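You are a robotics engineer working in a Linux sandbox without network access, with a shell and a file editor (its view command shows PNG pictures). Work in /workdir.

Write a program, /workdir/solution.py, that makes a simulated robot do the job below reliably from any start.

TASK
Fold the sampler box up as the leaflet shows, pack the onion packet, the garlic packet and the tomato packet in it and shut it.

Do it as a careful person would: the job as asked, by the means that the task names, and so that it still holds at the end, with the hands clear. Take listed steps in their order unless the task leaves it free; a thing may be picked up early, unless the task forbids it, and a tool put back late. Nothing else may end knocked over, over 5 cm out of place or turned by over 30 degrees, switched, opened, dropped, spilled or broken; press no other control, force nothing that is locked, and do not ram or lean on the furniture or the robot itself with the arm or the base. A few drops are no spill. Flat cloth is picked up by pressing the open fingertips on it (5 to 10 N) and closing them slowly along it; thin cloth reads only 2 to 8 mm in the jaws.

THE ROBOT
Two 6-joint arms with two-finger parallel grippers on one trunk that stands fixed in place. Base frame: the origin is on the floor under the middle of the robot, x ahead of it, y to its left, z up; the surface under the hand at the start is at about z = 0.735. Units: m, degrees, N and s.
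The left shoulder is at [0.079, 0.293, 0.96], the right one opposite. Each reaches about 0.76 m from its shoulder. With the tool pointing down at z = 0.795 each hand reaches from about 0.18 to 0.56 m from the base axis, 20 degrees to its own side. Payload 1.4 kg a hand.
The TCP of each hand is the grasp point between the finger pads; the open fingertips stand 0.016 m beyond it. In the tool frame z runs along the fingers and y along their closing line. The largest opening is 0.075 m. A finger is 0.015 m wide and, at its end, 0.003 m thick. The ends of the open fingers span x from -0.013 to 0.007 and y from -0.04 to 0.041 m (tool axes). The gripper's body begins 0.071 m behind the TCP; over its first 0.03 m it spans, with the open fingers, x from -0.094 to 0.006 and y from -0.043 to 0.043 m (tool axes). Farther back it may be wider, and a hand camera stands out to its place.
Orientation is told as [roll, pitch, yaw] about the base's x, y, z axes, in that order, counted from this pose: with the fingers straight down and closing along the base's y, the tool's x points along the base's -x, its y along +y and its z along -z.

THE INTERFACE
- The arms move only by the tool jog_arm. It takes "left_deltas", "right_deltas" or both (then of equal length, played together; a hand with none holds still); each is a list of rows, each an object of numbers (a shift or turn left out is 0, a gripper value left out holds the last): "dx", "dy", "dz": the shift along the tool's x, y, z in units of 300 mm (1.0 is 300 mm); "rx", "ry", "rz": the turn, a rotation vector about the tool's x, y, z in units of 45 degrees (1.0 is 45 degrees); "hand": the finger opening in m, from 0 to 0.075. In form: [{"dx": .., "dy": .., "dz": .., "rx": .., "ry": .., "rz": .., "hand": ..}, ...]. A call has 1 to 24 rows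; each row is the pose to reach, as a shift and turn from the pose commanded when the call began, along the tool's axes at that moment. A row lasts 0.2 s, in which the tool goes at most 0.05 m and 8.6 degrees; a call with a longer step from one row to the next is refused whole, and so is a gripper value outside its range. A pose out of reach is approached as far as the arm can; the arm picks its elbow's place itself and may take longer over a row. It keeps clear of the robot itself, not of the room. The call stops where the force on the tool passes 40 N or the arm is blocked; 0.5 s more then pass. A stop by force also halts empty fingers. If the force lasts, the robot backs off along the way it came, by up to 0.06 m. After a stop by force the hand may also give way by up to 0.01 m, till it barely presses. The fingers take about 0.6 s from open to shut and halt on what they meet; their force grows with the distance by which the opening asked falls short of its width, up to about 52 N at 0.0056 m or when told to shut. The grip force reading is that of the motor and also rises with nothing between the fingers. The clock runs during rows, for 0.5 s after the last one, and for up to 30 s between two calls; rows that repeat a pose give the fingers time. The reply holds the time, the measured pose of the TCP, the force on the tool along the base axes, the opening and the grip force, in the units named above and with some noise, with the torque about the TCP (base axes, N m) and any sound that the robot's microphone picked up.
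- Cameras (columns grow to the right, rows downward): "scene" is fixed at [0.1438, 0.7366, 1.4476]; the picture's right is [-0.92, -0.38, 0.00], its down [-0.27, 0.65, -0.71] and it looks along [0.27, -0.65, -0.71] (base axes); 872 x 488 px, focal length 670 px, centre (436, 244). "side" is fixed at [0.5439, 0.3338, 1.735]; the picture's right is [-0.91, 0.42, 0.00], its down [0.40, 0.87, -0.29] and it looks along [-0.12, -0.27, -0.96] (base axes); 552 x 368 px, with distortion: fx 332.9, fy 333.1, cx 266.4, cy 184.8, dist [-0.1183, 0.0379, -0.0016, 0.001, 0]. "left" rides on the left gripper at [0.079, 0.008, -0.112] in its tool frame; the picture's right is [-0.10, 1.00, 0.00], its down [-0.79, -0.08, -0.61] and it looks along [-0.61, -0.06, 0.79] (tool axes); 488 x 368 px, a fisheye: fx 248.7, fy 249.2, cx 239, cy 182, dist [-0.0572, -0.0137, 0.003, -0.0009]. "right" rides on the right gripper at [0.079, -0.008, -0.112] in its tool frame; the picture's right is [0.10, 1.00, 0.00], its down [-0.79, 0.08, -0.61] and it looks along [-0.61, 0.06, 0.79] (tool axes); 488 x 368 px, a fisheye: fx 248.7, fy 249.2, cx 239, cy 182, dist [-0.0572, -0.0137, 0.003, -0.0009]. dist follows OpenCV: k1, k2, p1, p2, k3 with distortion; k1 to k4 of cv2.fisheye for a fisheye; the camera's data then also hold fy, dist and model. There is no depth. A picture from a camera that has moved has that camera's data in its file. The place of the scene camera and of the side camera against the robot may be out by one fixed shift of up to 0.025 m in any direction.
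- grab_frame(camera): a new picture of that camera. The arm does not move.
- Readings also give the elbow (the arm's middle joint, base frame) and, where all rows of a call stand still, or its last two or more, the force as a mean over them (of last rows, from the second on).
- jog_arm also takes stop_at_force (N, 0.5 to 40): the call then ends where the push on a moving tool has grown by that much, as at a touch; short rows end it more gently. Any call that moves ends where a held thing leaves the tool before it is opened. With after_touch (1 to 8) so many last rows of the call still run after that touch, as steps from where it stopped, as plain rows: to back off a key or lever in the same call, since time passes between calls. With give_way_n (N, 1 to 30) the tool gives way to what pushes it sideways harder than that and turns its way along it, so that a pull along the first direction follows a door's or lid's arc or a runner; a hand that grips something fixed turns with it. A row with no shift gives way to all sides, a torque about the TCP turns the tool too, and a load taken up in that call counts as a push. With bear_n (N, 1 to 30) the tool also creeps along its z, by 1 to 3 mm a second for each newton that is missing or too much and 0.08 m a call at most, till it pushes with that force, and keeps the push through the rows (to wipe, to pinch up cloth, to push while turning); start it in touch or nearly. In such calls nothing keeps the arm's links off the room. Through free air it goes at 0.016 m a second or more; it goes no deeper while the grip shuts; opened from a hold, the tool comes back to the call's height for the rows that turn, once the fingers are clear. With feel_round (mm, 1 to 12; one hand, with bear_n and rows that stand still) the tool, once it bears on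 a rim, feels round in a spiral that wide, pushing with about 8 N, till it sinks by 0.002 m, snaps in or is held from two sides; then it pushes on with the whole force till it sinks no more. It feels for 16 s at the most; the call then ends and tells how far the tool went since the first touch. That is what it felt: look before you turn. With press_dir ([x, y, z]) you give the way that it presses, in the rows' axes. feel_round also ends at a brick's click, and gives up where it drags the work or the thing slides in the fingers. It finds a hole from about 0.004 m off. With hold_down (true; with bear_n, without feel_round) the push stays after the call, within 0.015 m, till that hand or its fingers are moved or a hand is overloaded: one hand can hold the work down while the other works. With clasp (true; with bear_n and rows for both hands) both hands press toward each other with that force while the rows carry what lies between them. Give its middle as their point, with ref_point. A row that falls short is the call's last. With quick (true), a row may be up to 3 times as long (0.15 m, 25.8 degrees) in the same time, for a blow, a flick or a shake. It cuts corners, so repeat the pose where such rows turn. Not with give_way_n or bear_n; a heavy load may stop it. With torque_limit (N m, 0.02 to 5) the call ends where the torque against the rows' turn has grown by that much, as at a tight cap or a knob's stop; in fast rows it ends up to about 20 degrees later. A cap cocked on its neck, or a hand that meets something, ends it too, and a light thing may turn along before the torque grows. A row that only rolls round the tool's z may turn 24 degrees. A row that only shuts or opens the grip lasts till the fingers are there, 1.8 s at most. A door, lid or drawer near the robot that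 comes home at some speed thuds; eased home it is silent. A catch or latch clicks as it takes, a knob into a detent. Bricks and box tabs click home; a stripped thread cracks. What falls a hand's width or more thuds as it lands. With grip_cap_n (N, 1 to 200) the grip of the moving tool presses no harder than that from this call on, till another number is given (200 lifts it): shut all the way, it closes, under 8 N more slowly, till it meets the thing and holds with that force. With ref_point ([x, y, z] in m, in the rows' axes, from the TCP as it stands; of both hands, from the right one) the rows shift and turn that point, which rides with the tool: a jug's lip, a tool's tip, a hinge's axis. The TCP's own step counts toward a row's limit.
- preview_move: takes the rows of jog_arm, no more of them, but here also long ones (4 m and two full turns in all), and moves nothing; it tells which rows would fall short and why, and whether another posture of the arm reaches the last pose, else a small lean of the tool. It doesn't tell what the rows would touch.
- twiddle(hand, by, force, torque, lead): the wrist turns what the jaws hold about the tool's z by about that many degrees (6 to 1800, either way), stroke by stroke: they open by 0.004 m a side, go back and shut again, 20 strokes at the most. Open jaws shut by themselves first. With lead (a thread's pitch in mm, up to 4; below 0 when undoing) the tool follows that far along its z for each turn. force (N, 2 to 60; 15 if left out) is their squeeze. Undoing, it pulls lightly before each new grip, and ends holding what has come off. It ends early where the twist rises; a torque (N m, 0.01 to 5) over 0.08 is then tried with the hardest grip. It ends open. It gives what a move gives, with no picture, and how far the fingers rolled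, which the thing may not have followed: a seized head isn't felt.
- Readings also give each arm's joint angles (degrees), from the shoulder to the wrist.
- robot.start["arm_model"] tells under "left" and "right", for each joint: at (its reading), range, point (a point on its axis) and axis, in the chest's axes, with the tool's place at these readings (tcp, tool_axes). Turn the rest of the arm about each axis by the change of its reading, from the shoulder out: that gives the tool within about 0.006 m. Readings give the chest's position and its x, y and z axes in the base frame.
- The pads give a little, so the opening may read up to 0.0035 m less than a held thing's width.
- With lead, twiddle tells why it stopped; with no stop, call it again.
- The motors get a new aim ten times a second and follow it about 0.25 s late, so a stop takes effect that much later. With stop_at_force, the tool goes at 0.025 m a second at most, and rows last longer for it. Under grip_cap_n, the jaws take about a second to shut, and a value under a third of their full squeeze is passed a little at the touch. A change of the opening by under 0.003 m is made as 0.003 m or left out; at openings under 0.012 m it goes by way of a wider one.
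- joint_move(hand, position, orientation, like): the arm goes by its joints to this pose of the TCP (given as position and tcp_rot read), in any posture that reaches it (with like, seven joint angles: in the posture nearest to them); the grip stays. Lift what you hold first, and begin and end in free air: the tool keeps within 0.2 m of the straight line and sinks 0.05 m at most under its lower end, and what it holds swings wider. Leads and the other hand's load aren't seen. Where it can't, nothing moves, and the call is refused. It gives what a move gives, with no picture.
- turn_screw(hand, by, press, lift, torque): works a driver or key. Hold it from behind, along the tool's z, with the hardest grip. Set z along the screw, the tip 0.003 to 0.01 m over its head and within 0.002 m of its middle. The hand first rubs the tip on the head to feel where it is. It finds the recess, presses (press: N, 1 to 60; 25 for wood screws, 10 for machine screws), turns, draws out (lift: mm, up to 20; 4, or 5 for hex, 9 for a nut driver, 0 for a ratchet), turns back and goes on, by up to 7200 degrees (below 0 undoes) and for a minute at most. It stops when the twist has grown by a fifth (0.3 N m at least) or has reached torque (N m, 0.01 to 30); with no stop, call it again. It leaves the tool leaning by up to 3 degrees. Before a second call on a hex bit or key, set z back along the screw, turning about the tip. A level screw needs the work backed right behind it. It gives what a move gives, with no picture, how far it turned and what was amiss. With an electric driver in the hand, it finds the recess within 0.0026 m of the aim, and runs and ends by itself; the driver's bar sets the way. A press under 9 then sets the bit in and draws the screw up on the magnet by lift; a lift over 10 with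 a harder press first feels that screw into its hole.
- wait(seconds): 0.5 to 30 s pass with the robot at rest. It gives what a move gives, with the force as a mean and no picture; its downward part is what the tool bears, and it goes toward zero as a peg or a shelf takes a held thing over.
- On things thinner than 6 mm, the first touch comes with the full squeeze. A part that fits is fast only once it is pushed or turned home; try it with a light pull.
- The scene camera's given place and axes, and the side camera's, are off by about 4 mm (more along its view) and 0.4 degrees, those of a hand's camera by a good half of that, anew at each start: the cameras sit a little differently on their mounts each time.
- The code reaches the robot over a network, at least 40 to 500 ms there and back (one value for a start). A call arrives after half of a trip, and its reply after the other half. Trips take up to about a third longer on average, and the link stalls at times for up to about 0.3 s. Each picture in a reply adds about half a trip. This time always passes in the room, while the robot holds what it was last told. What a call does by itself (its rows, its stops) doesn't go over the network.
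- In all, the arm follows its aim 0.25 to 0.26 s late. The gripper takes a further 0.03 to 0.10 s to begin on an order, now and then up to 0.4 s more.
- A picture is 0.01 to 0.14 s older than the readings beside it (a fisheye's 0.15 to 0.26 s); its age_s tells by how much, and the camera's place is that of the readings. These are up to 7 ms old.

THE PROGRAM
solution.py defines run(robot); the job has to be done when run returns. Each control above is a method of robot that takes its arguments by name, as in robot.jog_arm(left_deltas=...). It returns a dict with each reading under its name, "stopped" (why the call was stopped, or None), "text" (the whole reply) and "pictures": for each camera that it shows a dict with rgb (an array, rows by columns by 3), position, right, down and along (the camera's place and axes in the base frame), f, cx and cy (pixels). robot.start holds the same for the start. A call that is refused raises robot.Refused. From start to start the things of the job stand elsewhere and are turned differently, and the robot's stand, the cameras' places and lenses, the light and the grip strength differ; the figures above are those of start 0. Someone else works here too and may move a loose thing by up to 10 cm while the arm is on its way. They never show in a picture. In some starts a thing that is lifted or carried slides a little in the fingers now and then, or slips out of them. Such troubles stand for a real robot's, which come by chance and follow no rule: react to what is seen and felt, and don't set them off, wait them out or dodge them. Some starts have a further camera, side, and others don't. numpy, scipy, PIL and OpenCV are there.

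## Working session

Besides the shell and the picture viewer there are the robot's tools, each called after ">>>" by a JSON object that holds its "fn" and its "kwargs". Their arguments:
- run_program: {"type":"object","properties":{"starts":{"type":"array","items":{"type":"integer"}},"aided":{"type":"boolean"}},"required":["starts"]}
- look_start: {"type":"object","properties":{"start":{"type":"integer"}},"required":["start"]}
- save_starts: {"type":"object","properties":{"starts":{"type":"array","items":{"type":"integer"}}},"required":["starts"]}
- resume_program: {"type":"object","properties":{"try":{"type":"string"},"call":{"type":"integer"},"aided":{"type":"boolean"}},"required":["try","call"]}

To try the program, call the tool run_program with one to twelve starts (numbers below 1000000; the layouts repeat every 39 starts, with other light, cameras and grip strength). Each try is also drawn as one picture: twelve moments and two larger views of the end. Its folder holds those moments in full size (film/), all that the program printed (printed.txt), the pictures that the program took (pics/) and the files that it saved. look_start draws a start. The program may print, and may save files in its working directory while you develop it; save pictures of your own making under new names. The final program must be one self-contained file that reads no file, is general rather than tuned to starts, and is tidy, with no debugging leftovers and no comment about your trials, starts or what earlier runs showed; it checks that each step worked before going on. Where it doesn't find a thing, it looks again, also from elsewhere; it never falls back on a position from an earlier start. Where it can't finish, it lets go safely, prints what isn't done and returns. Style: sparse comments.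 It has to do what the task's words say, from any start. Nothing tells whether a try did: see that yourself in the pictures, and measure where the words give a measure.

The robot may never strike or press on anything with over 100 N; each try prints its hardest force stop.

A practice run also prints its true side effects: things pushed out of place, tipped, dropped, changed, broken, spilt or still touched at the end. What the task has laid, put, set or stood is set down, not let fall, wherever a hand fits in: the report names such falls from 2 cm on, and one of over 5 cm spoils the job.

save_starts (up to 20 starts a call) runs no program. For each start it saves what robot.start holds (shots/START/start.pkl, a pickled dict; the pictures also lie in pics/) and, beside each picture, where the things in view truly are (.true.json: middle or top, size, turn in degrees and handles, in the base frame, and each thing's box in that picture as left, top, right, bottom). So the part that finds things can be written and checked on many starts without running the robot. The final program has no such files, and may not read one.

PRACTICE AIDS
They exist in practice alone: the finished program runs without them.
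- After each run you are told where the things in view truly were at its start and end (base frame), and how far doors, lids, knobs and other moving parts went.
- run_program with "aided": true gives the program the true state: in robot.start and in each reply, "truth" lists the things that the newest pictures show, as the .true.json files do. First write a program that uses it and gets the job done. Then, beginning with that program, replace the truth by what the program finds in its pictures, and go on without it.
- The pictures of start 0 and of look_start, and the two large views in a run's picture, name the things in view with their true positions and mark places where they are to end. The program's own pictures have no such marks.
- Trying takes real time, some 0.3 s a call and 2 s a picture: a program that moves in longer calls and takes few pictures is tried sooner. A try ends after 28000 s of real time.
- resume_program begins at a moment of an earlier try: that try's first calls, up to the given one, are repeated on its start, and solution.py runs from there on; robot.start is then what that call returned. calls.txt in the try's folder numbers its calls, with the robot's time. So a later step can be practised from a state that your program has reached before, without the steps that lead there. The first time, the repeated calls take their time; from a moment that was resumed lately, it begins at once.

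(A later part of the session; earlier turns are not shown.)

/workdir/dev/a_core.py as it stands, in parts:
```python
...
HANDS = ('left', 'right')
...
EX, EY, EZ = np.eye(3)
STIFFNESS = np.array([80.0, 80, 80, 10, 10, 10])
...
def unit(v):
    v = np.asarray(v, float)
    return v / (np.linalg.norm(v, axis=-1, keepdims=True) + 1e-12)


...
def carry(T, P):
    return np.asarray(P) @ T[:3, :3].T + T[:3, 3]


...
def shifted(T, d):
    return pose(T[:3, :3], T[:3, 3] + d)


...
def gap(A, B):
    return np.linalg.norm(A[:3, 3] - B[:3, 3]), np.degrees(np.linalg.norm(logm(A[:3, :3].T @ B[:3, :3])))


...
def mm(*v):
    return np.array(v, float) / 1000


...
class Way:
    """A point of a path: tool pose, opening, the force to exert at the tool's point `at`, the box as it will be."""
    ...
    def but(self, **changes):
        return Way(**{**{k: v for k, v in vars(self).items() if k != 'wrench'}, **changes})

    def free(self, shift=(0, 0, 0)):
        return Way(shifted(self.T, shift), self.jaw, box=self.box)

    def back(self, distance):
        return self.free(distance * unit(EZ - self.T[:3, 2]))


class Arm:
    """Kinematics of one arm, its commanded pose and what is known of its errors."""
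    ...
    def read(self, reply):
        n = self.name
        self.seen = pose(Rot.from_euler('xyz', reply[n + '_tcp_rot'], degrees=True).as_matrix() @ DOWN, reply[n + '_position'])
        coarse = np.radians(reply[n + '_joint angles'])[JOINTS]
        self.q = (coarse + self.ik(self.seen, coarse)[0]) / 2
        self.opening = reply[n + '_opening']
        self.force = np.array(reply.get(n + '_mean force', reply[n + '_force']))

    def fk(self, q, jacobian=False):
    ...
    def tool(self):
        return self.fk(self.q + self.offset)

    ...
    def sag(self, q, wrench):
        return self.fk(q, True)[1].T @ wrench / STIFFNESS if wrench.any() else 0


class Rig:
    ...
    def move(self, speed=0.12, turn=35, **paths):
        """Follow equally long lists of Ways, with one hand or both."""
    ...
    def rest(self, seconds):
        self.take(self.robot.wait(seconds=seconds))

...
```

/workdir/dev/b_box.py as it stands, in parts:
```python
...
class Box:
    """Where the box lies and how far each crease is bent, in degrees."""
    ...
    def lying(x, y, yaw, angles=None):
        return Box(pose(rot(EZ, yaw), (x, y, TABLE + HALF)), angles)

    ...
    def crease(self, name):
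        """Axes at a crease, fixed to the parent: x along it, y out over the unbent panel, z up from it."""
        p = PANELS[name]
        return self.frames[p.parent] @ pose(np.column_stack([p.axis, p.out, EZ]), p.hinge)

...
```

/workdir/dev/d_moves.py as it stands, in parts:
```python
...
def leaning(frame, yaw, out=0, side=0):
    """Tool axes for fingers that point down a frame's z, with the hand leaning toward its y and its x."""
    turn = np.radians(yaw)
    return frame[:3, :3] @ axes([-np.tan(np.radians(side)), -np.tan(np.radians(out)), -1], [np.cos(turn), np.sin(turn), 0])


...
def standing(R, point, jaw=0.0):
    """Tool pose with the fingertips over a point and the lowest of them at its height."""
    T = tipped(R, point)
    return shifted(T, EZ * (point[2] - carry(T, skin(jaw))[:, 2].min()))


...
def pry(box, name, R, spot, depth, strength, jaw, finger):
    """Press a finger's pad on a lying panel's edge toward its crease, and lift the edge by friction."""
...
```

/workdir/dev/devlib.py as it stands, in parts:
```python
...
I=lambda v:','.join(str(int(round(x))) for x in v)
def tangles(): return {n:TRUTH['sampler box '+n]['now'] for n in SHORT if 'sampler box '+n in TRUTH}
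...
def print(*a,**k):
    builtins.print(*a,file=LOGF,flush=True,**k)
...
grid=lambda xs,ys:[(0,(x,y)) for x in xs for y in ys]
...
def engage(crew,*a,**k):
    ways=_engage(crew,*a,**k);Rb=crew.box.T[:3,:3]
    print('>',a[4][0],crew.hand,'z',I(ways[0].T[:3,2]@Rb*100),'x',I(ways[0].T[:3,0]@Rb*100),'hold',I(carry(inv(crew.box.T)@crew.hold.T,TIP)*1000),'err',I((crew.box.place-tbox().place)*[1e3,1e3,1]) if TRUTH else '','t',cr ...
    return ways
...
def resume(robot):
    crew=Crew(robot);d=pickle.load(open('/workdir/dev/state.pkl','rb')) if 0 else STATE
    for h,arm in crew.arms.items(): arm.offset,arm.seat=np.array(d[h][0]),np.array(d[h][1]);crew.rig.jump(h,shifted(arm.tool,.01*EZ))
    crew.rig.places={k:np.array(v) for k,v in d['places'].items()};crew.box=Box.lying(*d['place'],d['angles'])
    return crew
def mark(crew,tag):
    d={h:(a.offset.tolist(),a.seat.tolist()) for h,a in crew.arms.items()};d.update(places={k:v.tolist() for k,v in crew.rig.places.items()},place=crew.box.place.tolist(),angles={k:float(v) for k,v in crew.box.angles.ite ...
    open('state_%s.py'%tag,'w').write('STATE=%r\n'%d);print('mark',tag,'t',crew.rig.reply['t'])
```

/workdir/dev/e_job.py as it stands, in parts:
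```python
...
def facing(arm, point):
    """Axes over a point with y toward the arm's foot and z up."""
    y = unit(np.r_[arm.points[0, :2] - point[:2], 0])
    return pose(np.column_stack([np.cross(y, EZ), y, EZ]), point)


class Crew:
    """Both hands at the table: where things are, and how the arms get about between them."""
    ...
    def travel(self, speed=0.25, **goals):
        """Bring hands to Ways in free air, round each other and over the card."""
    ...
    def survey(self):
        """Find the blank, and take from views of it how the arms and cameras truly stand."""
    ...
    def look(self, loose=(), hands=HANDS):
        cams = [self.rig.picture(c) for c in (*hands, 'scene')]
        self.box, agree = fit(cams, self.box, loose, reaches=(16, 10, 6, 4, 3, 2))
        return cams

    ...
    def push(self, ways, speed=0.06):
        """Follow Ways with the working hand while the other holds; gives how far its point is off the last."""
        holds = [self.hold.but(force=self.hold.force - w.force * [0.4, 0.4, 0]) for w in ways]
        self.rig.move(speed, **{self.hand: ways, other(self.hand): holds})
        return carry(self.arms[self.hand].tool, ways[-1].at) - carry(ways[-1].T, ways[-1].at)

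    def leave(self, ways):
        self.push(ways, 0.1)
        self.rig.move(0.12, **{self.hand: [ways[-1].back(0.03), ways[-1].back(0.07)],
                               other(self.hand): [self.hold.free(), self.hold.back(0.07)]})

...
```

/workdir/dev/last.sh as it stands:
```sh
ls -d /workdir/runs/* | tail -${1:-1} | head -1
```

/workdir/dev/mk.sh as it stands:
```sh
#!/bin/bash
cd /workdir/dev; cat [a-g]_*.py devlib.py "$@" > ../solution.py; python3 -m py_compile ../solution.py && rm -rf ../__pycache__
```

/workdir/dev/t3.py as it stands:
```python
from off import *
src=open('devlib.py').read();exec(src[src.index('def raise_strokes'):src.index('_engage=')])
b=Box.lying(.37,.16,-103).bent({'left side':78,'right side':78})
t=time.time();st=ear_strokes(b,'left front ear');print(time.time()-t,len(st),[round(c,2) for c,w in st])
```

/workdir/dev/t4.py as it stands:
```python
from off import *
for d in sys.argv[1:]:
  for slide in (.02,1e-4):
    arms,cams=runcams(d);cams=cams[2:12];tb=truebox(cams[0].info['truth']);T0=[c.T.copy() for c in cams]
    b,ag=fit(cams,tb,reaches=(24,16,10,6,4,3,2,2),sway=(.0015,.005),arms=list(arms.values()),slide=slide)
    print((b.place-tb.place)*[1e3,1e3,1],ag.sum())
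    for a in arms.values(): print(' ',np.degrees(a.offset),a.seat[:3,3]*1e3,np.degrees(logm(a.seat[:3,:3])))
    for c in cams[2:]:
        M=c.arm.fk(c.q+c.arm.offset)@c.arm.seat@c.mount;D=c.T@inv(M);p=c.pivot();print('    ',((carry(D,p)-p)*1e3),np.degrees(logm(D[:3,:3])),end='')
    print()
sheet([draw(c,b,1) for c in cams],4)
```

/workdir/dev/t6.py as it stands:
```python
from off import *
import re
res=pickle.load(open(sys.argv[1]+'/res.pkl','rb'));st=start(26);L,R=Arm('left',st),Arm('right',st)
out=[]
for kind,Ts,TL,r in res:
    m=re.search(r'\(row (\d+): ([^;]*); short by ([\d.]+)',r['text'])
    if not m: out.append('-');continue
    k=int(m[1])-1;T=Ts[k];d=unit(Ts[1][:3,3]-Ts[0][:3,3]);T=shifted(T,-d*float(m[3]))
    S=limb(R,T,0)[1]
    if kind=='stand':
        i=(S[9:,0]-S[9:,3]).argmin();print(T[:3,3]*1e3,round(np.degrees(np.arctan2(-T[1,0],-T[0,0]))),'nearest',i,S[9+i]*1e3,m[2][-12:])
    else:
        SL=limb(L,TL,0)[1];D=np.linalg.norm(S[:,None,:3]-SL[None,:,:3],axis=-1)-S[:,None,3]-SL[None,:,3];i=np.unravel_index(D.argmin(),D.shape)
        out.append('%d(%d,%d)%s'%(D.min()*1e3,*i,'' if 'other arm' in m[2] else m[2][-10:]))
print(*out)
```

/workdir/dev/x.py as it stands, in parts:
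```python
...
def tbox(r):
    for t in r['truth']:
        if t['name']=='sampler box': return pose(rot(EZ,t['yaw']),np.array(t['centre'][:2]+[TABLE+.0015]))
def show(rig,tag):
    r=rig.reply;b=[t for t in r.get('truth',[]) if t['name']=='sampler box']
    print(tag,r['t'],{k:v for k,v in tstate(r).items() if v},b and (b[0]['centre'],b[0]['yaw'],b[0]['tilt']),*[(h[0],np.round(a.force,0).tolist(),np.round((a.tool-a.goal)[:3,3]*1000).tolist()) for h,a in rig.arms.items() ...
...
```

View /workdir/pics/r.png

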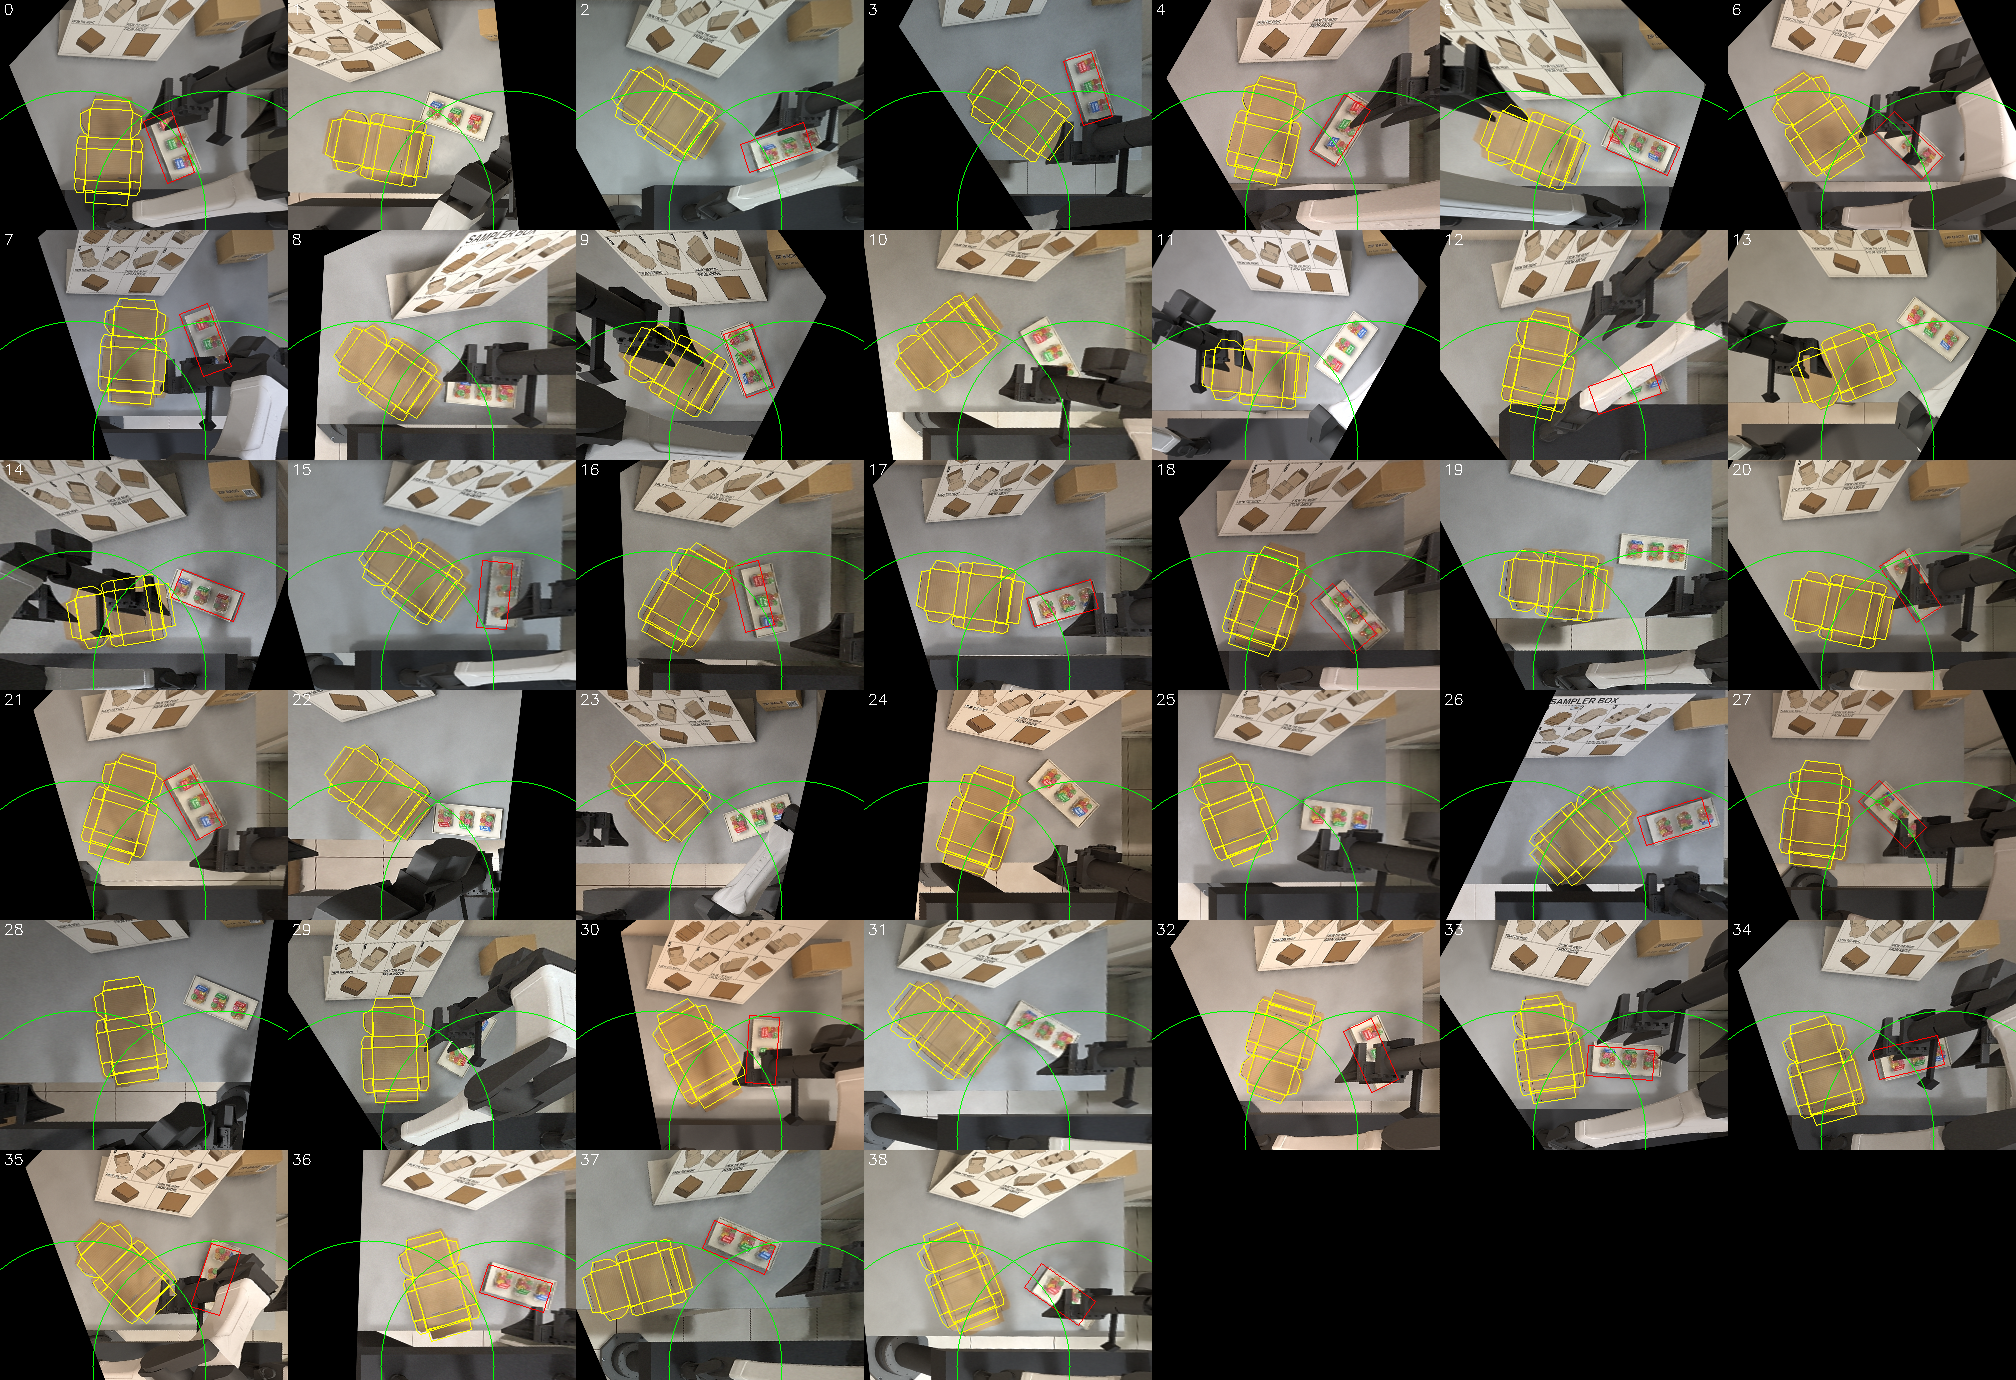

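```bash
cd /workdir/dev; mkdir -p old; mv x.py x1.py x2.py x4.py x5.py t1.py t2.py t3.py t4.py t6.py p1.py v0.py kin0.py kin1.py cal0.py templ.py top.py old/
cat > x6.py <<'E'
def main(robot):
    crew=Crew(robot);rig=crew.rig
    crew.survey();print('survey',(crew.box.place-tbox().place)*[1e3,1e3,1]);mark(crew,'survey')
    def drag(spots,d,N,mu,jaw=0.0,out=10):
        b=crew.box;paths={}
        for h,spot in spots.items():
            ws=[]
            for s in np.linspace(0,1,5):
                B=Box.lying(*(b.place+s*np.array(d)));p=carry(B.T,mm(*spot,1.5))
                v=unit(carry(Box.lying(*(b.place+(s+.01)*np.array(d))).T,mm(*spot,1.5))-p)
                ws.append(Way(standing(leaning(facing(crew.arms[h],p),90,out),p,jaw),jaw,-N*EZ+mu*N*v))
            paths[h]=ws
        crew.travel(**{h:paths[h][0].back(.07) if h in paths else Way(crew.parks[h],0.075) for h in HANDS})
        rig.move(.1,**{h:[w[0].back(.008),w[0].but(force=-2*EZ,speed=.015),w[0].but(force=-N*EZ)] for h,w in paths.items()})
        p0=tbox().place
        rig.move(.05,**{h:w+[w[-1].but(force=-N*EZ)] for h,w in paths.items()});show(rig,'dragged',list(paths))
        rig.move(.1,**{h:[w[-1].free(),w[-1].back(.03),w[-1].back(.09)] for h,w in paths.items()})
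        crew.box=Box.lying(*(crew.box.place+tbox().place-p0));crew.look()
        print(spots,d,N,mu,jaw,'moved',(tbox().place-p0)*[1e3,1e3,1])
    drag({'left':(0,30)},(0,.04,0),8,.4)
    drag({'left':(0,30)},(0,-.04,0),8,.4,.075)
    drag({'left':(-70,30),'right':(70,30)},(0,0.03,25),8,.4)
    drag({'left':(-70,60),'right':(70,-40)},(0,0,25),5,.4)
E
./mk.sh x6.py
```

```text
(no output)
```

>>> {"fn": "run_program", "kwargs": {"starts": [4], "aided": true}}

```text
start 4: the program ran to its end; ended at 75 s after 41 calls; force stops 0; side effects: sampler is still touched; picture: runs/020_start4/film.png
truly, at the start (base frame, m): sampler box middle [0.376, 0.166, 0.736], turned -103.0 degrees; onion packet middle [0.359, -0.12, 0.751], turned -35.0 degrees; sampler box inside top [0.378, 0.166, 0.738], turned -103.0 degrees; garlic packet middle [0.433, -0.167, 0.751], turned -32.0 degrees; tomato packet middle [0.508, -0.213, 0.751], turned -29.0 degrees; sampler box right front ear middle [0.257, 0.07, 0.736], turned to -0.0 degrees (shut 90.0, open 0.0); sampler box right side middle [0.349, 0.049, 0.736], turned to 0.0 degrees (shut 90.0, open 0.0); sampler box front wall middle [0.286, 0.187, 0.736], turned to -0.0 degrees (shut 90.0, open 0.0); packet tray middle [0.433, -0.167, 0.74], turned -122.0 degrees; sampler box wall top middle [0.259, 0.193, 0.736], turned to -0.0 degrees (shut 90.0, open 0.0); sampler box inner wall middle [0.234, 0.199, 0.736], turned to -0.0 degrees (shut 90.0, open 0.0); sampler box right back ear middle [0.439, 0.029, 0.736], turned to 0.0 degrees (shut 90.0, open 0.0); sampler box back wall middle [0.467, 0.146, 0.736], turned to -0.0 degrees (shut 90.0, open 0.0); sampler box left front ear middle [0.31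, 0.304, 0.736], turned to -0.0 degrees (shut 90.0, open 0.0); sampler box left side middle [0.403, 0.284, 0.736], turned to 0.0 degrees (shut 90.0, open 0.0); sampler box left back ear middle [0.493, 0.263, 0.736], turned to 0.0 degrees (shut 90.0, open 0.0)
truly, at the end (base frame, m): sampler box middle [0.379, 0.168, 0.736], turned -104.0 degrees; onion packet middle [0.359, -0.12, 0.751], turned -35.0 degrees; sampler box inside top [0.38, 0.167, 0.738], turned -104.0 degrees; garlic packet middle [0.433, -0.167, 0.751], turned -32.0 degrees; tomato packet middle [0.508, -0.213, 0.751], turned -29.0 degrees; sampler box right side middle [0.349, 0.051, 0.737], turned to 0.1 degrees (shut 90.0, open 0.0); sampler box left side middle [0.408, 0.284, 0.737], turned to 0.1 degrees (shut 90.0, open 0.0); sampler box right back ear middle [0.438, 0.029, 0.737], turned to 0.2 degrees (shut 90.0, open 0.0); sampler box left back ear middle [0.498, 0.261, 0.737], turned to 0.1 degrees (shut 90.0, open 0.0); sampler box back wall middle [0.469, 0.145, 0.736], turned to 0.1 degrees (shut 90.0, open 0.0); sampler box right front ear middle [0.257, 0.075, 0.737], turned to -0.0 degrees (shut 90.0, open 0.0); sampler box left front ear middle [0.316, 0.307, 0.737], turned to -0.0 degrees (shut 90.0, open 0.0); sampler box front wall middle [0.289, 0.191, 0.737], turned to 0.0 degrees (shut 90.0, open 0.0); sampler box wall top middle [0.263, 0.197, 0.737], turned to 0.0 degrees (shut 90.0, open 0.0); sampler box right lid wing middle [0.529, 0.016, 0.737], turned to 0.0 degrees (shut 90.0, open 0.0); sampler box left lid wing middle [0.583, 0.229, 0.737], turned to 0.0 degrees (shut 90.0, open 0.0)
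truly, parts that move: sampler box right front ear turns from 90 (shut) to 0 (open) degrees: -0 at the start, -0 to -0 on the way, -0 at the end; sampler box right side turns from 90 (shut) to 0 (open) degrees: 0 at the start, 0 to 0.1 on the way, 0.1 at the end; sampler box front wall turns from 90 (shut) to 0 (open) degrees: -0 at the start, -0 to -0 on the way, 0 at the end; sampler box wall top turns from 90 (shut) to 0 (open) degrees: -0 at the start, -0 to -0 on the way, 0 at the end; sampler box inner wall turns from 90 (shut) to 0 (open) degrees: -0 at the start, -0 to -0 on the way, 0 at the end; sampler box right back ear turns from 90 (shut) to 0 (open) degrees: 0 at the start, 0 to 0.2 on the way, 0.2 at the end; sampler box back wall turns from 90 (shut) to 0 (open) degrees: -0 at the start, -0 to 0.1 on the way, 0.1 at the end; sampler box left front ear turns from 90 (shut) to 0 (open) degrees: -0 at the start, -0 to -0 on the way, -0 at the end
```

```bash
cd /workdir/dev; cat $(./last.sh)/log.txt
```

```text
survey [ 5.  -0.2  0.2]
mark survey t 46.0
dragged  | 377,189,736,-103,0 L e-2,-7,-2
{'left': (0, 30)} (0, 0.04, 0) 8 0.4 0.0 moved [ 1. 23.  0.]
dragged  | 379,168,736,-104,0 L e-4,2,-2
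{'left': (0, 30)} (0, -0.04, 0) 8 0.4 0.075 moved [  2. -21.  -1.]
Traceback (most recent call last):
  File "solution.py", line 1094, in run
    try: main(robot)
         ~~~~^^^^^^^
  File "solution.py", line 1150, in main
    drag({'left':(-70,30),'right':(70,30)},(0,0.03,25),8,.4)
    ~~~~^^^^^^^^^^^^^^^^^^^^^^^^^^^^^^^^^^^^^^^^^^^^^^^^^^^^
  File "solution.py", line 1144, in drag
    rig.move(.05,**{h:w+[w[-1].but(force=-N*EZ)] for h,w in paths.items()});show(rig,'dragged',list(paths))
    ~~~~~~~~^^^^^^^^^^^^^^^^^^^^^^^^^^^^^^^^^^^^^^^^^^^^^^^^^^^^^^^^^^^^^^^
  File "solution.py", line 274, in move
    raise Trouble('the %s arm cannot reach %s' % (h, np.round(way.T[:3, 3], 3)))
<run_path>.Trouble: the right arm cannot reach [0.4 0.1 0.8]
```

```bash
cd /workdir/dev; cp ../runs/020_start4/state_survey.py s4_survey.py; grep -n "" ../runs/020_start4/calls.txt | sed -n 20,41p | cut -c1-150
cat > x6.py <<'E'
def main(robot):
    crew=resume(robot);rig=crew.rig
    def drag(spots,d,N,mu,jaw=0.0,out=10,side=0,roll=0,speed=.05):
        b=crew.box;paths={}
        for h,spot in spots.items():
            ws=[]
            for s in np.linspace(0,1,4):
                B=Box.lying(*(b.place+s*np.array(d)));p=carry(B.T,mm(*spot,1.5))
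                v=unit(carry(Box.lying(*(b.place+(s+.01)*np.array(d))).T,mm(*spot,1.5))-p)
                ws.append(Way(standing(leaning(facing(crew.arms[h],p),90+roll,out,side),p,jaw),jaw,-N*EZ+mu*N*v))
            paths[h]=ws
        crew.travel(**{h:paths[h][0].back(.05) if h in paths else Way(crew.parks[h],0.075) for h in HANDS})
        rig.move(.1,**{h:[w[0].back(.008),w[0].but(force=-2*EZ,speed=.015),w[0].but(force=-N*EZ)] for h,w in paths.items()})
        p0=tbox().place;h=list(spots)[0];t0=crew.arms[h].tool[:3,3];o=[]
        for k in range(4):
            rig.move(speed,**{h:[w[k]] for h,w in paths.items()});o.append(I((crew.arms[h].tool[:3,3]-t0)[:2]*1e3)+'/'+I((tbox().place-p0)*[1e3,1e3,1]))
        F=crew.arms[h].force
        rig.move(.1,**{h:[w[-1].free(),w[-1].back(.03)] for h,w in paths.items()})
        crew.box=Box.lying(*(crew.box.place+tbox().place-p0))
        print(N,mu,jaw,out,side,speed,*o,'end',I((tbox().place-p0)*[1e3,1e3,1]),F)
    s=1
    for k in (dict(N=8),dict(N=4),dict(N=16),dict(N=8,jaw=.02),dict(N=8,jaw=.075),dict(N=8,out=0),dict(N=8,out=30),dict(N=8,out=-10),dict(N=8,side=20),dict(N=8,speed=.15)):
        drag({'left':(0,0)},(0,.06*s,0),mu=.5,**k);s=-s
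E
./mk.sh x6.py s4_survey.py
```

```text
20:20 33.9 s grab_frame
21:21 39.5 s jog_arm
22:22 41.6 s jog_arm
23:23 41.8 s grab_frame
24:24 46.0 s jog_arm
25:25 46.2 s grab_frame
26:26 51.6 s jog_arm
27:27 54.4 s jog_arm
28:28 56.4 s jog_arm
29:29 58.5 s jog_arm
30:30 58.7 s grab_frame
31:31 58.9 s grab_frame
32:32 59.2 s grab_frame
33:33 60.7 s jog_arm
34:34 63.5 s jog_arm
35:35 65.6 s jog_arm
36:36 67.8 s jog_arm
37:37 67.9 s grab_frame
38:38 68.2 s grab_frame
39:39 68.4 s grab_frame
40:40 72.7 s jog_arm
41:41 75.4 s jog_arm
```

>>> {"fn": "resume_program", "kwargs": {"try": "runs/020_start4", "call": 25, "aided": true}}

```text
start 4: the program ran to its end; ended at 161 s after 72 calls; force stops 0; side effects: none; picture: runs/021_start4/film.png
truly, at the start (base frame, m): sampler box middle [0.376, 0.166, 0.736], turned -103.0 degrees; onion packet middle [0.359, -0.12, 0.751], turned -35.0 degrees; sampler box inside top [0.378, 0.166, 0.738], turned -103.0 degrees; garlic packet middle [0.433, -0.167, 0.751], turned -32.0 degrees; tomato packet middle [0.508, -0.213, 0.751], turned -29.0 degrees; sampler box right front ear middle [0.257, 0.07, 0.736], turned to -0.0 degrees (shut 90.0, open 0.0); sampler box right side middle [0.349, 0.049, 0.736], turned to 0.0 degrees (shut 90.0, open 0.0); sampler box front wall middle [0.286, 0.187, 0.736], turned to -0.0 degrees (shut 90.0, open 0.0); packet tray middle [0.433, -0.167, 0.74], turned -122.0 degrees; sampler box wall top middle [0.259, 0.193, 0.736], turned to -0.0 degrees (shut 90.0, open 0.0); sampler box inner wall middle [0.234, 0.199, 0.736], turned to -0.0 degrees (shut 90.0, open 0.0); sampler box right back ear middle [0.439, 0.029, 0.736], turned to 0.0 degrees (shut 90.0, open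 0.0); sampler box back wall middle [0.467, 0.146, 0.736], turned to -0.0 degrees (shut 90.0, open 0.0); sampler box left front ear middle [0.31, 0.304, 0.736], turned to -0.0 degrees (shut 90.0, open 0.0); sampler box left side middle [0.403, 0.284, 0.736], turned to 0.0 degrees (shut 90.0, open 0.0); sampler box left back ear middle [0.493, 0.263, 0.736], turned to 0.0 degrees (shut 90.0, open 0.0)
truly, at the end (base frame, m): sampler box middle [0.392, 0.171, 0.736], turned -100.0 degrees; onion packet middle [0.359, -0.12, 0.751], turned -35.0 degrees; sampler box inside top [0.394, 0.171, 0.738], turned -100.0 degrees; garlic packet middle [0.433, -0.167, 0.751], turned -32.0 degrees; tomato packet middle [0.508, -0.213, 0.751], turned -29.0 degrees; sampler box front wall middle [0.301, 0.187, 0.737], turned to 0.0 degrees (shut 90.0, open 0.0); sampler box back wall middle [0.483, 0.155, 0.736], turned to 0.0 degrees (shut 90.0, open 0.0); sampler box right side middle [0.371, 0.053, 0.737], turned to 0.2 degrees (shut 90.0, open 0.0); sampler box wall top middle [0.274, 0.192, 0.737], turned to 0.0 degrees (shut 90.0, open 0.0); sampler box left side middle [0.413, 0.289, 0.737], turned to 0.3 degrees (shut 90.0, open 0.0); sampler box right front ear middle [0.278, 0.069, 0.737], turned to 0.0 degrees (shut 90.0, open 0.0); sampler box right back ear middle [0.462, 0.037, 0.737], turned to 0.2 degrees (shut 90.0, open 0.0); sampler box inner wall middle [0.248, 0.196, 0.737], turned to 0.0 degrees (shut 90.0, open 0.0); sampler box left front ear middle [0.32, 0.306, 0.737], turned to 0.0 degrees (shut 90.0, open 0.0); sampler box left back ear middle [0.504, 0.273, 0.737], turned to 0.2 degrees (shut 90.0, open 0.0); sampler box lid middle [0.57, 0.14, 0.736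], turned to -0.0 degrees (shut 90.0, open 0.0)
truly, parts that move: sampler box right front ear turns from 90 (shut) to 0 (open) degrees: -0 at the start, -0 to -0 on the way, 0 at the end; sampler box right side turns from 90 (shut) to 0 (open) degrees: 0 at the start, 0 to 0.2 on the way, 0.2 at the end; sampler box front wall turns from 90 (shut) to 0 (open) degrees: -0 at the start, -0 to 0.1 on the way, 0 at the end; sampler box wall top turns from 90 (shut) to 0 (open) degrees: -0 at the start, -0 to -0 on the way, 0 at the end; sampler box inner wall turns from 90 (shut) to 0 (open) degrees: -0 at the start, -0 to -0 on the way, 0 at the end; sampler box right back ear turns from 90 (shut) to 0 (open) degrees: 0 at the start, 0 to 0.2 on the way, 0.2 at the end; sampler box back wall turns from 90 (shut) to 0 (open) degrees: -0 at the start, -0 to -0 on the way, 0 at the end; sampler box left front ear turns from 90 (shut) to 0 (open) degrees: -0 at the start, -0 to -0 on the way, 0 at the end
```

```bash
cd /workdir/dev; cat $(./last.sh)/log.txt
```

```text
8 0.5 0.0 10 0 0.05 1,3/0,0,0 2,20/0,12,0 3,40/1,26,-1 2,59/0,40,-1 end 0,40,-1 [ 3.4 -4.9  5.3]
4 0.5 0.0 10 0 0.05 0,-2/0,0,0 3,-20/2,-9,0 4,-42/2,-19,1 4,-63/2,-29,1 end 2,-29,1 [-4.9  4.4  4.2]
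16 0.5 0.0 10 0 0.05 -1,3/0,0,0 1,25/1,17,0 2,46/2,35,0 2,66/1,52,-1 end 1,52,-1 [ 2.9 -7.4 11.3]
8 0.5 0.02 10 0 0.05 0,-2/0,0,0 1,-21/2,-14,1 1,-43/3,-29,1 1,-63/3,-43,2 end 3,-43,2 [-4.2  5.9  8.4]
8 0.5 0.075 10 0 0.05 0,2/0,0,0 3,22/1,14,-1 4,42/1,26,0 4,63/1,38,1 end 1,38,1 [ 3.2 -4.3  3. ]
8 0.5 0.0 0 0 0.05 0,-1/0,0,0 2,-24/1,-16,0 3,-45/2,-33,1 3,-67/2,-50,2 end 2,-50,2 [-5.3  6.3  8.8]
8 0.5 0.0 30 0 0.05 0,1/0,0,0 1,21/1,15,-1 2,41/2,31,-2 2,60/3,46,-2 end 3,47,-2 [ 2.3 -4.2  3.7]
8 0.5 0.0 -10 0 0.05 0,-2/0,0,0 1,-24/1,-19,0 3,-46/1,-37,0 3,-66/2,-55,1 end 2,-55,1 [-6.1  6.9  7.5]
8 0.5 0.0 10 20 0.05 1,3/0,0,0 1,20/-1,14,-1 1,40/-1,31,-1 1,59/-1,47,-2 end -1,47,-2 [ 4.2 -3.4  5. ]
8 0.5 0.0 10 0 0.15 0,-2/0,0,0 1,-21/2,-15,1 3,-45/2,-30,1 4,-63/3,-42,2 end 3,-42,2 [-4.8  5.2  8.4]
```

```bash
cd /workdir/dev; cat > x7.py <<'E'
def main(robot):
    crew=resume(robot);rig=crew.rig
    n='right side'
    def strokes(b,side,lean,strength):
        C=b.crease(n);out=[]
        for yaw in (0,180):
            R=leaning(C,yaw,lean,side);f=int(np.sign(R[:,1]@C[:3,1]))
            out.append((0,pry(b,n,R,0,.047,strength,.075,f)[:6]))
        return out
    for side,lean in ((25,5),(-25,5),(12,5),(-12,5),(0,5),(0,1),(0,10)):
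        try: ways=crew.engage(lambda b:strokes(b,side,lean,1),'floor',grid((-60,-20),(-35,0,35)),27,[n],hands=['right'])
        except Trouble as e: print(side,lean,e);continue
        C=crew.box.crease(n)
        for H in (11,17):
            ws=[w.but(force=w.force+(H-11)*-C[:3,1]) if i>2 else w for i,w in enumerate(ways)]
            e0=crew.push(ws[:4])@C[:3,:3];o=[]
            w=ws[4].but(T=shifted(ws[4].T,.003*EZ),force=ws[4].force*[1,1,.9])
            e=crew.push([w])@C[:3,:3];o.append(tangles()[n])
            for k in range(3): rig.rest(1);o.append(tangles()[n])
            print(side,lean,H,I(e0*1e3),I(e*1e3),np.array(o),I(tbox().place*[1e3,1e3,1]))
            crew.push([w.free(),w.free(C[:3,1]*.03+.01*EZ),ws[0].free(C[:3,1]*.005)],.1)
        crew.leave([ways[0]])
E
./mk.sh x7.py s4_survey.py
```

```text
(no output)
```

>>> {"fn": "resume_program", "kwargs": {"try": "runs/020_start4", "call": 25, "aided": true}}

```text
start 4: the program ran to its end; ended at 62 s after 10 calls; force stops 0; side effects: sampler is still touched; sampler right side is still touched; picture: runs/022_start4/film.png
truly, at the start (base frame, m): sampler box middle [0.376, 0.166, 0.736], turned -103.0 degrees; onion packet middle [0.359, -0.12, 0.751], turned -35.0 degrees; sampler box inside top [0.378, 0.166, 0.738], turned -103.0 degrees; garlic packet middle [0.433, -0.167, 0.751], turned -32.0 degrees; tomato packet middle [0.508, -0.213, 0.751], turned -29.0 degrees; sampler box right front ear middle [0.257, 0.07, 0.736], turned to -0.0 degrees (shut 90.0, open 0.0); sampler box right side middle [0.349, 0.049, 0.736], turned to 0.0 degrees (shut 90.0, open 0.0); sampler box front wall middle [0.286, 0.187, 0.736], turned to -0.0 degrees (shut 90.0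, open 0.0); packet tray middle [0.433, -0.167, 0.74], turned -122.0 degrees; sampler box wall top middle [0.259, 0.193, 0.736], turned to -0.0 degrees (shut 90.0, open 0.0); sampler box inner wall middle [0.234, 0.199, 0.736], turned to -0.0 degrees (shut 90.0, open 0.0); sampler box right back ear middle [0.439, 0.029, 0.736], turned to 0.0 degrees (shut 90.0, open 0.0); sampler box back wall middle [0.467, 0.146, 0.736], turned to -0.0 degrees (shut 90.0, open 0.0); sampler box left front ear middle [0.31, 0.304, 0.736], turned to -0.0 degrees (shut 90.0, open 0.0); sampler box left side middle [0.403, 0.284, 0.736], turned to 0.0 degrees (shut 90.0, open 0.0); sampler box left back ear middle [0.493, 0.263, 0.736], turned to 0.0 degrees (shut 90.0, open 0.0)
truly, at the end (base frame, m): sampler box middle [0.376, 0.166, 0.736], turned -103.0 degrees; onion packet middle [0.359, -0.12, 0.751], turned -35.0 degrees; sampler box inside top [0.378, 0.166, 0.738], turned -103.0 degrees; garlic packet middle [0.433, -0.167, 0.751], turned -32.0 degrees; tomato packet middle [0.508, -0.213, 0.751], turned -29.0 degrees; sampler box right side middle [0.349, 0.049, 0.738], turned to 3.4 degrees (shut 90.0, open 0.0); sampler box left side middle [0.403, 0.284, 0.737], turned to 0.1 degrees (shut 90.0, open 0.0); sampler box right front ear middle [0.257, 0.07, 0.738], turned to -0.0 degrees (shut 90.0, open 0.0); sampler box right back ear middle [0.439, 0.029, 0.738], turned to 0.0 degrees (shut 90.0, open 0.0); sampler box left back ear middle [0.493, 0.263, 0.737], turned to 0.1 degrees (shut 90.0, open 0.0); sampler box left front ear middle [0.31, 0.304, 0.737], turned to 0.0 degrees (shut 90.0, open 0.0); sampler box front wall middle [0.286, 0.187, 0.737], turned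 to 0.0 degrees (shut 90.0, open 0.0); sampler box back wall middle [0.467, 0.146, 0.736], turned to 0.0 degrees (shut 90.0, open 0.0); sampler box wall top middle [0.259, 0.193, 0.737], turned to -0.0 degrees (shut 90.0, open 0.0); sampler box inner wall middle [0.234, 0.199, 0.737], turned to -0.0 degrees (shut 90.0, open 0.0); sampler box left lid wing middle [0.579, 0.233, 0.737], turned to 0.0 degrees (shut 90.0, open 0.0)
truly, parts that move: sampler box right front ear turns from 90 (shut) to 0 (open) degrees: -0 at the start, -0 to -0 on the way, -0 at the end; sampler box right side turns from 90 (shut) to 0 (open) degrees: 0 at the start, 0 to 3.4 on the way, 3.4 at the end; sampler box front wall turns from 90 (shut) to 0 (open) degrees: -0 at the start, -0 to -0 on the way, 0 at the end; sampler box wall top turns from 90 (shut) to 0 (open) degrees: -0 at the start, -0 to -0 on the way, -0 at the end; sampler box inner wall turns from 90 (shut) to 0 (open) degrees: -0 at the start, -0 to -0 on the way, -0 at the end; sampler box right back ear turns from 90 (shut) to 0 (open) degrees: 0 at the start, 0 to 0 on the way, 0 at the end; sampler box back wall turns from 90 (shut) to 0 (open) degrees: -0 at the start, -0 to 0.1 on the way, 0 at the end; sampler box left front ear turns from 90 (shut) to 0 (open) degrees: -0 at the start, -0 to -0 on the way, 0 at the end
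```

```bash
cd /workdir/dev; cat $(./last.sh)/log.txt
```

```text
> right side right z -8,42,-90 x -4,-91,-42 hold -60,0,3 err 5,0,0 t 56.8
Traceback (most recent call last):
  File "solution.py", line 1094, in run
    try: main(robot)
         ~~~~^^^^^^^
  File "solution.py", line 1146, in main
    e=crew.push([w])@C[:3,:3];o.append(tangles()[n])
      ~~~~~~~~~^^^^^
  File "solution.py", line 1040, in push
    self.rig.move(speed, **{self.hand: ways, other(self.hand): holds})
    ~~~~~~~~~~~~~^^^^^^^^^^^^^^^^^^^^^^^^^^^^^^^^^^^^^^^^^^^^^^^^^^^^^
  File "solution.py", line 277, in move
    self.follow(steps)
    ~~~~~~~~~~~^^^^^^^
  File "solution.py", line 299, in follow
    self.send(rows)
    ~~~~~~~~~^^^^^^
  File "solution.py", line 254, in send
    raise Trouble(amiss)
<run_path>.Trouble: stopped in row 3 (right hand): the arm was blocked (hand on something outside); the commanded pose is now the measured one
```

```bash
cd /workdir/dev; cat t5.py; python3 t5.py $(./last.sh) -3; python3 - <<'E'
from off import *
for d in ('022_start4','019_start4','018_start4'):
    st,LOG,CAMS=pickle.load(open(f'/workdir/runs/{d}/log.pkl','rb'));arms={h:Arm(h,st) for h in HANDS}
    rows=[]
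    for e in LOG:
        for h in HANDS:
            a=e['arms'][h];d_,an=gap(arms[h].fk(a['qc']),arms[h].fk(a['q']))
            rows.append((round(d_*1e3),round(an,1),np.degrees(a['qc']-a['q']).round(1).tolist(),h,e['r']['t'],e['r']['stopped']))
    print(d);[print(r) for r in sorted(rows,reverse=True)[:5]]
E
```

```text
from off import *
st,LOG,CAMS=pickle.load(open(sys.argv[1]+'/log.pkl','rb'))
for i,e in list(enumerate(LOG))[int(sys.argv[2]):]:
    print(i,e['r']['t'],end=' ')
    for h in HANDS:
        a=e['arms'][h];arm=Arm(h,st);print(h[0],'F',np.round(e['r'][h+'_force']),'w',a['w'][:3].round(),'tool',(a['tool'][:3,3]*1e3).round(),'cmd',(arm.fk(a['qc'])[:3,3]*1e3).round(),end=' ')
    print()
for h in HANDS:
    a=LOG[-1]['arms'][h];arm=Arm(h,st);print(np.degrees(a['q']),np.degrees(a['qc']),np.degrees(a['qg']));s,S=limb(arm,arm.fk(a['qc']),0);print(s,(S[S[:,0].argsort()[:4]]*1e3).round().tolist())
4 56.8 l F [ 1.  3. 28.] w [  0.   0. -27.] tool [393. 235. 749.] cmd [372. 261. 695.] r F [-1.  0.  2.] w [0. 0. 0.] tool [345.  55. 781.] cmd [339.  57. 773.] 
5 60.3 l F [ 0.  6. 28.] w [ -1.  -4. -27.] tool [393. 234. 749.] cmd [363. 243. 698.] r F [ -7. -17.   4.] w [ 2. 11. -3.] tool [346.  67. 758.] cmd [365. 155. 794.] 
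6 62.2 l F [0. 1. 4.] w [ -1.  -4. -27.] tool [394. 233. 751.] cmd [363. 243. 698.] r F [ 0. -0. -0.] w [ 2. 11.  4.] tool [346.  64. 761.] cmd [380. 169. 849.] 
[  0.3  42.6 105.   34.2  63.6 -12.6] [  1.8  49.5 108.3  27.5  69.8 -13.9] [  0.5  42.3 104.8  34.7  63.2 -12.5]
47.797694714205804 [[147.0, 297.0, 1017.0, 45.0], [214.0, 295.0, 1074.0, 45.0], [281.0, 293.0, 1131.0, 50.0], [293.0, 306.0, 813.0, 23.0]]
[ 54.9  45.9  91.5  27.5 109.8  66.4] [ 56.5  41.9  87.   12.1 106.4  69.4] [ 54.6  45.8  91.7  26.9 110.4  66.1]
48.612968177880724 [[104.0, -234.0, 1025.0, 45.0], [136.0, -185.0, 1091.0, 45.0], [168.0, -136.0, 1156.0, 50.0], [200.0, -89.0, 1130.0, 42.0]]
022_start4
(135, np.float64(25.2), [1.6, -4.0, -4.5, -15.4, -3.3, 3.0], 'right', 62.2, 'stopped in row 3 (right hand): the arm was blocked (hand on something outside); the commanded pose is now the measured one')
(91, np.float64(19.0), [1.5, 0.5, -3.1, -14.6, -4.8, 3.1], 'right', 60.3, None)
(64, np.float64(10.1), [0.5, 6.5, 2.9, -7.7, 9.7, -2.1], 'left', 56.8, None)
(63, np.float64(7.5), [1.5, 6.9, 3.3, -6.7, 6.2, -1.3], 'left', 62.2, 'stopped in row 3 (right hand): the arm was blocked (hand on something outside); the commanded pose is now the measured one')
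(60, np.float64(6.9), [1.4, 6.6, 3.2, -6.5, 5.7, -1.2], 'left', 60.3, None)
019_start4
(128, np.float64(21.1), [0.1, 8.0, 3.7, 8.5, 5.7, -1.2], 'right', 57.1, None)
(126, np.float64(20.6), [0.1, 7.9, 3.7, 8.1, 5.7, -1.4], 'right', 64.3, None)
(126, np.float64(20.4), [0.2, 7.8, 4.1, 7.6, 5.8, -1.4], 'right', 83.0, None)
(120, np.float64(19.0), [0.3, 7.7, 3.9, 6.5, 5.4, -1.2], 'right', 73.4, None)
(120, np.float64(18.9), [0.3, 7.7, 3.9, 6.5, 5.4, -1.2], 'right', 77.2, None)
018_start4
(128, np.float64(21.0), [0.1, 8.1, 3.7, 8.4, 5.8, -1.2], 'right', 56.9, None)
(128, np.float64(20.8), [0.1, 8.1, 3.8, 8.1, 5.7, -1.2], 'right', 60.0, None)
(125, np.float64(20.1), [0.2, 8.0, 3.9, 7.3, 5.6, -1.5], 'right', 64.4, None)
(125, np.float64(20.1), [0.2, 8.0, 3.9, 7.3, 5.6, -1.5], 'right', 62.4, None)
(125, np.float64(20.0), [0.2, 8.0, 4.0, 7.2, 5.6, -1.5], 'right', 73.6, None)
```

```bash
cd /workdir/dev; python3 - <<'E'
import re
s=open('a_core.py').read()
s=s.replace('''        return self.fk(q, True)[1].T @ wrench / STIFFNESS if wrench.any() else 0
''','''        """How far the joints yield to a load; much more than the limit would count as a blocked arm."""
        if not wrench.any():
            return 0
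        yielding = self.fk(q, True)[1].T @ wrench / STIFFNESS
        return yielding * min(1, np.radians(12.5) / np.abs(yielding).max())
''')
open('a_core.py','w').write(s)
s=open('x7.py').read()
s=s.replace("for H in (11,17)","for H in (7,10)").replace("(35,0,35)),27","(35,0,35)),22").replace("35)),27","35)),22")
open('x7.py','w').write(s)
E
./mk.sh x7.py s4_survey.py
```

```text
(no output)
```

>>> {"fn": "resume_program", "kwargs": {"try": "runs/020_start4", "call": 25, "aided": true}}

```text
start 4: the program ran to its end; ended at 62 s after 10 calls; force stops 0; side effects: sampler is still touched; sampler right side is still touched; picture: runs/023_start4/film.png
truly, at the start (base frame, m): sampler box middle [0.376, 0.166, 0.736], turned -103.0 degrees; onion packet middle [0.359, -0.12, 0.751], turned -35.0 degrees; sampler box inside top [0.378, 0.166, 0.738], turned -103.0 degrees; garlic packet middle [0.433, -0.167, 0.751], turned -32.0 degrees; tomato packet middle [0.508, -0.213, 0.751], turned -29.0 degrees; sampler box right front ear middle [0.257, 0.07, 0.736], turned to -0.0 degrees (shut 90.0, open 0.0); sampler box right side middle [0.349, 0.049, 0.736], turned to 0.0 degrees (shut 90.0, open 0.0); sampler box front wall middle [0.286, 0.187, 0.736], turned to -0.0 degrees (shut 90.0, open 0.0); packet tray middle [0.433, -0.167, 0.74], turned -122.0 degrees; sampler box wall top middle [0.259, 0.193, 0.736], turned to -0.0 degrees (shut 90.0, open 0.0); sampler box inner wall middle [0.234, 0.199, 0.736], turned to -0.0 degrees (shut 90.0, open 0.0); sampler box right back ear middle [0.439, 0.029, 0.736], turned to 0.0 degrees (shut 90.0, open 0.0); sampler box back wall middle [0.467, 0.146, 0.736], turned to -0.0 degrees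 (shut 90.0, open 0.0); sampler box left front ear middle [0.31, 0.304, 0.736], turned to -0.0 degrees (shut 90.0, open 0.0); sampler box left side middle [0.403, 0.284, 0.736], turned to 0.0 degrees (shut 90.0, open 0.0); sampler box left back ear middle [0.493, 0.263, 0.736], turned to 0.0 degrees (shut 90.0, open 0.0)
truly, at the end (base frame, m): sampler box middle [0.376, 0.166, 0.736], turned -103.0 degrees; onion packet middle [0.359, -0.12, 0.751], turned -35.0 degrees; sampler box inside top [0.378, 0.166, 0.738], turned -103.0 degrees; garlic packet middle [0.433, -0.167, 0.751], turned -32.0 degrees; tomato packet middle [0.508, -0.213, 0.751], turned -29.0 degrees; sampler box right side middle [0.35, 0.049, 0.737], turned to 1.7 degrees (shut 90.0, open 0.0); sampler box left side middle [0.403, 0.284, 0.737], turned to 0.1 degrees (shut 90.0, open 0.0); sampler box right front ear middle [0.257, 0.07, 0.737], turned to -0.0 degrees (shut 90.0, open 0.0); sampler box right back ear middle [0.439, 0.029, 0.737], turned to 0.0 degrees (shut 90.0, open 0.0); sampler box left front ear middle [0.31, 0.304, 0.737], turned to 0.0 degrees (shut 90.0, open 0.0); sampler box left back ear middle [0.493, 0.263, 0.737], turned to 0.1 degrees (shut 90.0, open 0.0); sampler box front wall middle [0.286, 0.187, 0.737], turned to 0.0 degrees (shut 90.0, open 0.0); sampler box back wall middle [0.467, 0.146, 0.736], turned to 0.0 degrees (shut 90.0, open 0.0); sampler box wall top middle [0.259, 0.193, 0.737], turned to -0.0 degrees (shut 90.0, open 0.0); sampler box inner wall middle [0.234, 0.199, 0.737], turned to -0.0 degrees (shut 90.0, open 0.0); sampler box right lid wing middle [0.53, 0.019, 0.737], turned to -0.0 degrees (shut 90.0, open 0.0)
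truly, parts that move: sampler box right front ear turns from 90 (shut) to 0 (open) degrees: -0 at the start, -0 to -0 on the way, -0 at the end; sampler box right side turns from 90 (shut) to 0 (open) degrees: 0 at the start, 0 to 4.1 on the way, 1.7 at the end; sampler box front wall turns from 90 (shut) to 0 (open) degrees: -0 at the start, -0 to -0 on the way, 0 at the end; sampler box wall top turns from 90 (shut) to 0 (open) degrees: -0 at the start, -0 to -0 on the way, -0 at the end; sampler box inner wall turns from 90 (shut) to 0 (open) degrees: -0 at the start, -0 to -0 on the way, -0 at the end; sampler box right back ear turns from 90 (shut) to 0 (open) degrees: 0 at the start, 0 to 0 on the way, 0 at the end; sampler box back wall turns from 90 (shut) to 0 (open) degrees: -0 at the start, -0 to 0.1 on the way, 0 at the end; sampler box left front ear turns from 90 (shut) to 0 (open) degrees: -0 at the start, -0 to -0 on the way, 0 at the end
```

```bash
cd /workdir/dev; cat $(./last.sh)/log.txt
```

```text
> right side right z -8,42,-90 x -4,-91,-42 hold -60,0,3 err 5,0,0 t 56.9
Traceback (most recent call last):
  File "solution.py", line 1098, in run
    try: main(robot)
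         ~~~~^^^^^^^
  File "solution.py", line 1150, in main
    e=crew.push([w])@C[:3,:3];o.append(tangles()[n])
      ~~~~~~~~~^^^^^
  File "solution.py", line 1044, in push
    self.rig.move(speed, **{self.hand: ways, other(self.hand): holds})
    ~~~~~~~~~~~~~^^^^^^^^^^^^^^^^^^^^^^^^^^^^^^^^^^^^^^^^^^^^^^^^^^^^^
  File "solution.py", line 281, in move
    self.follow(steps)
    ~~~~~~~~~~~^^^^^^^
  File "solution.py", line 303, in follow
    self.send(rows)
    ~~~~~~~~~^^^^^^
  File "solution.py", line 258, in send
    raise Trouble(amiss)
<run_path>.Trouble: stopped in row 3 (right hand): the arm was blocked (hand on something outside); the commanded pose is now the measured one
```

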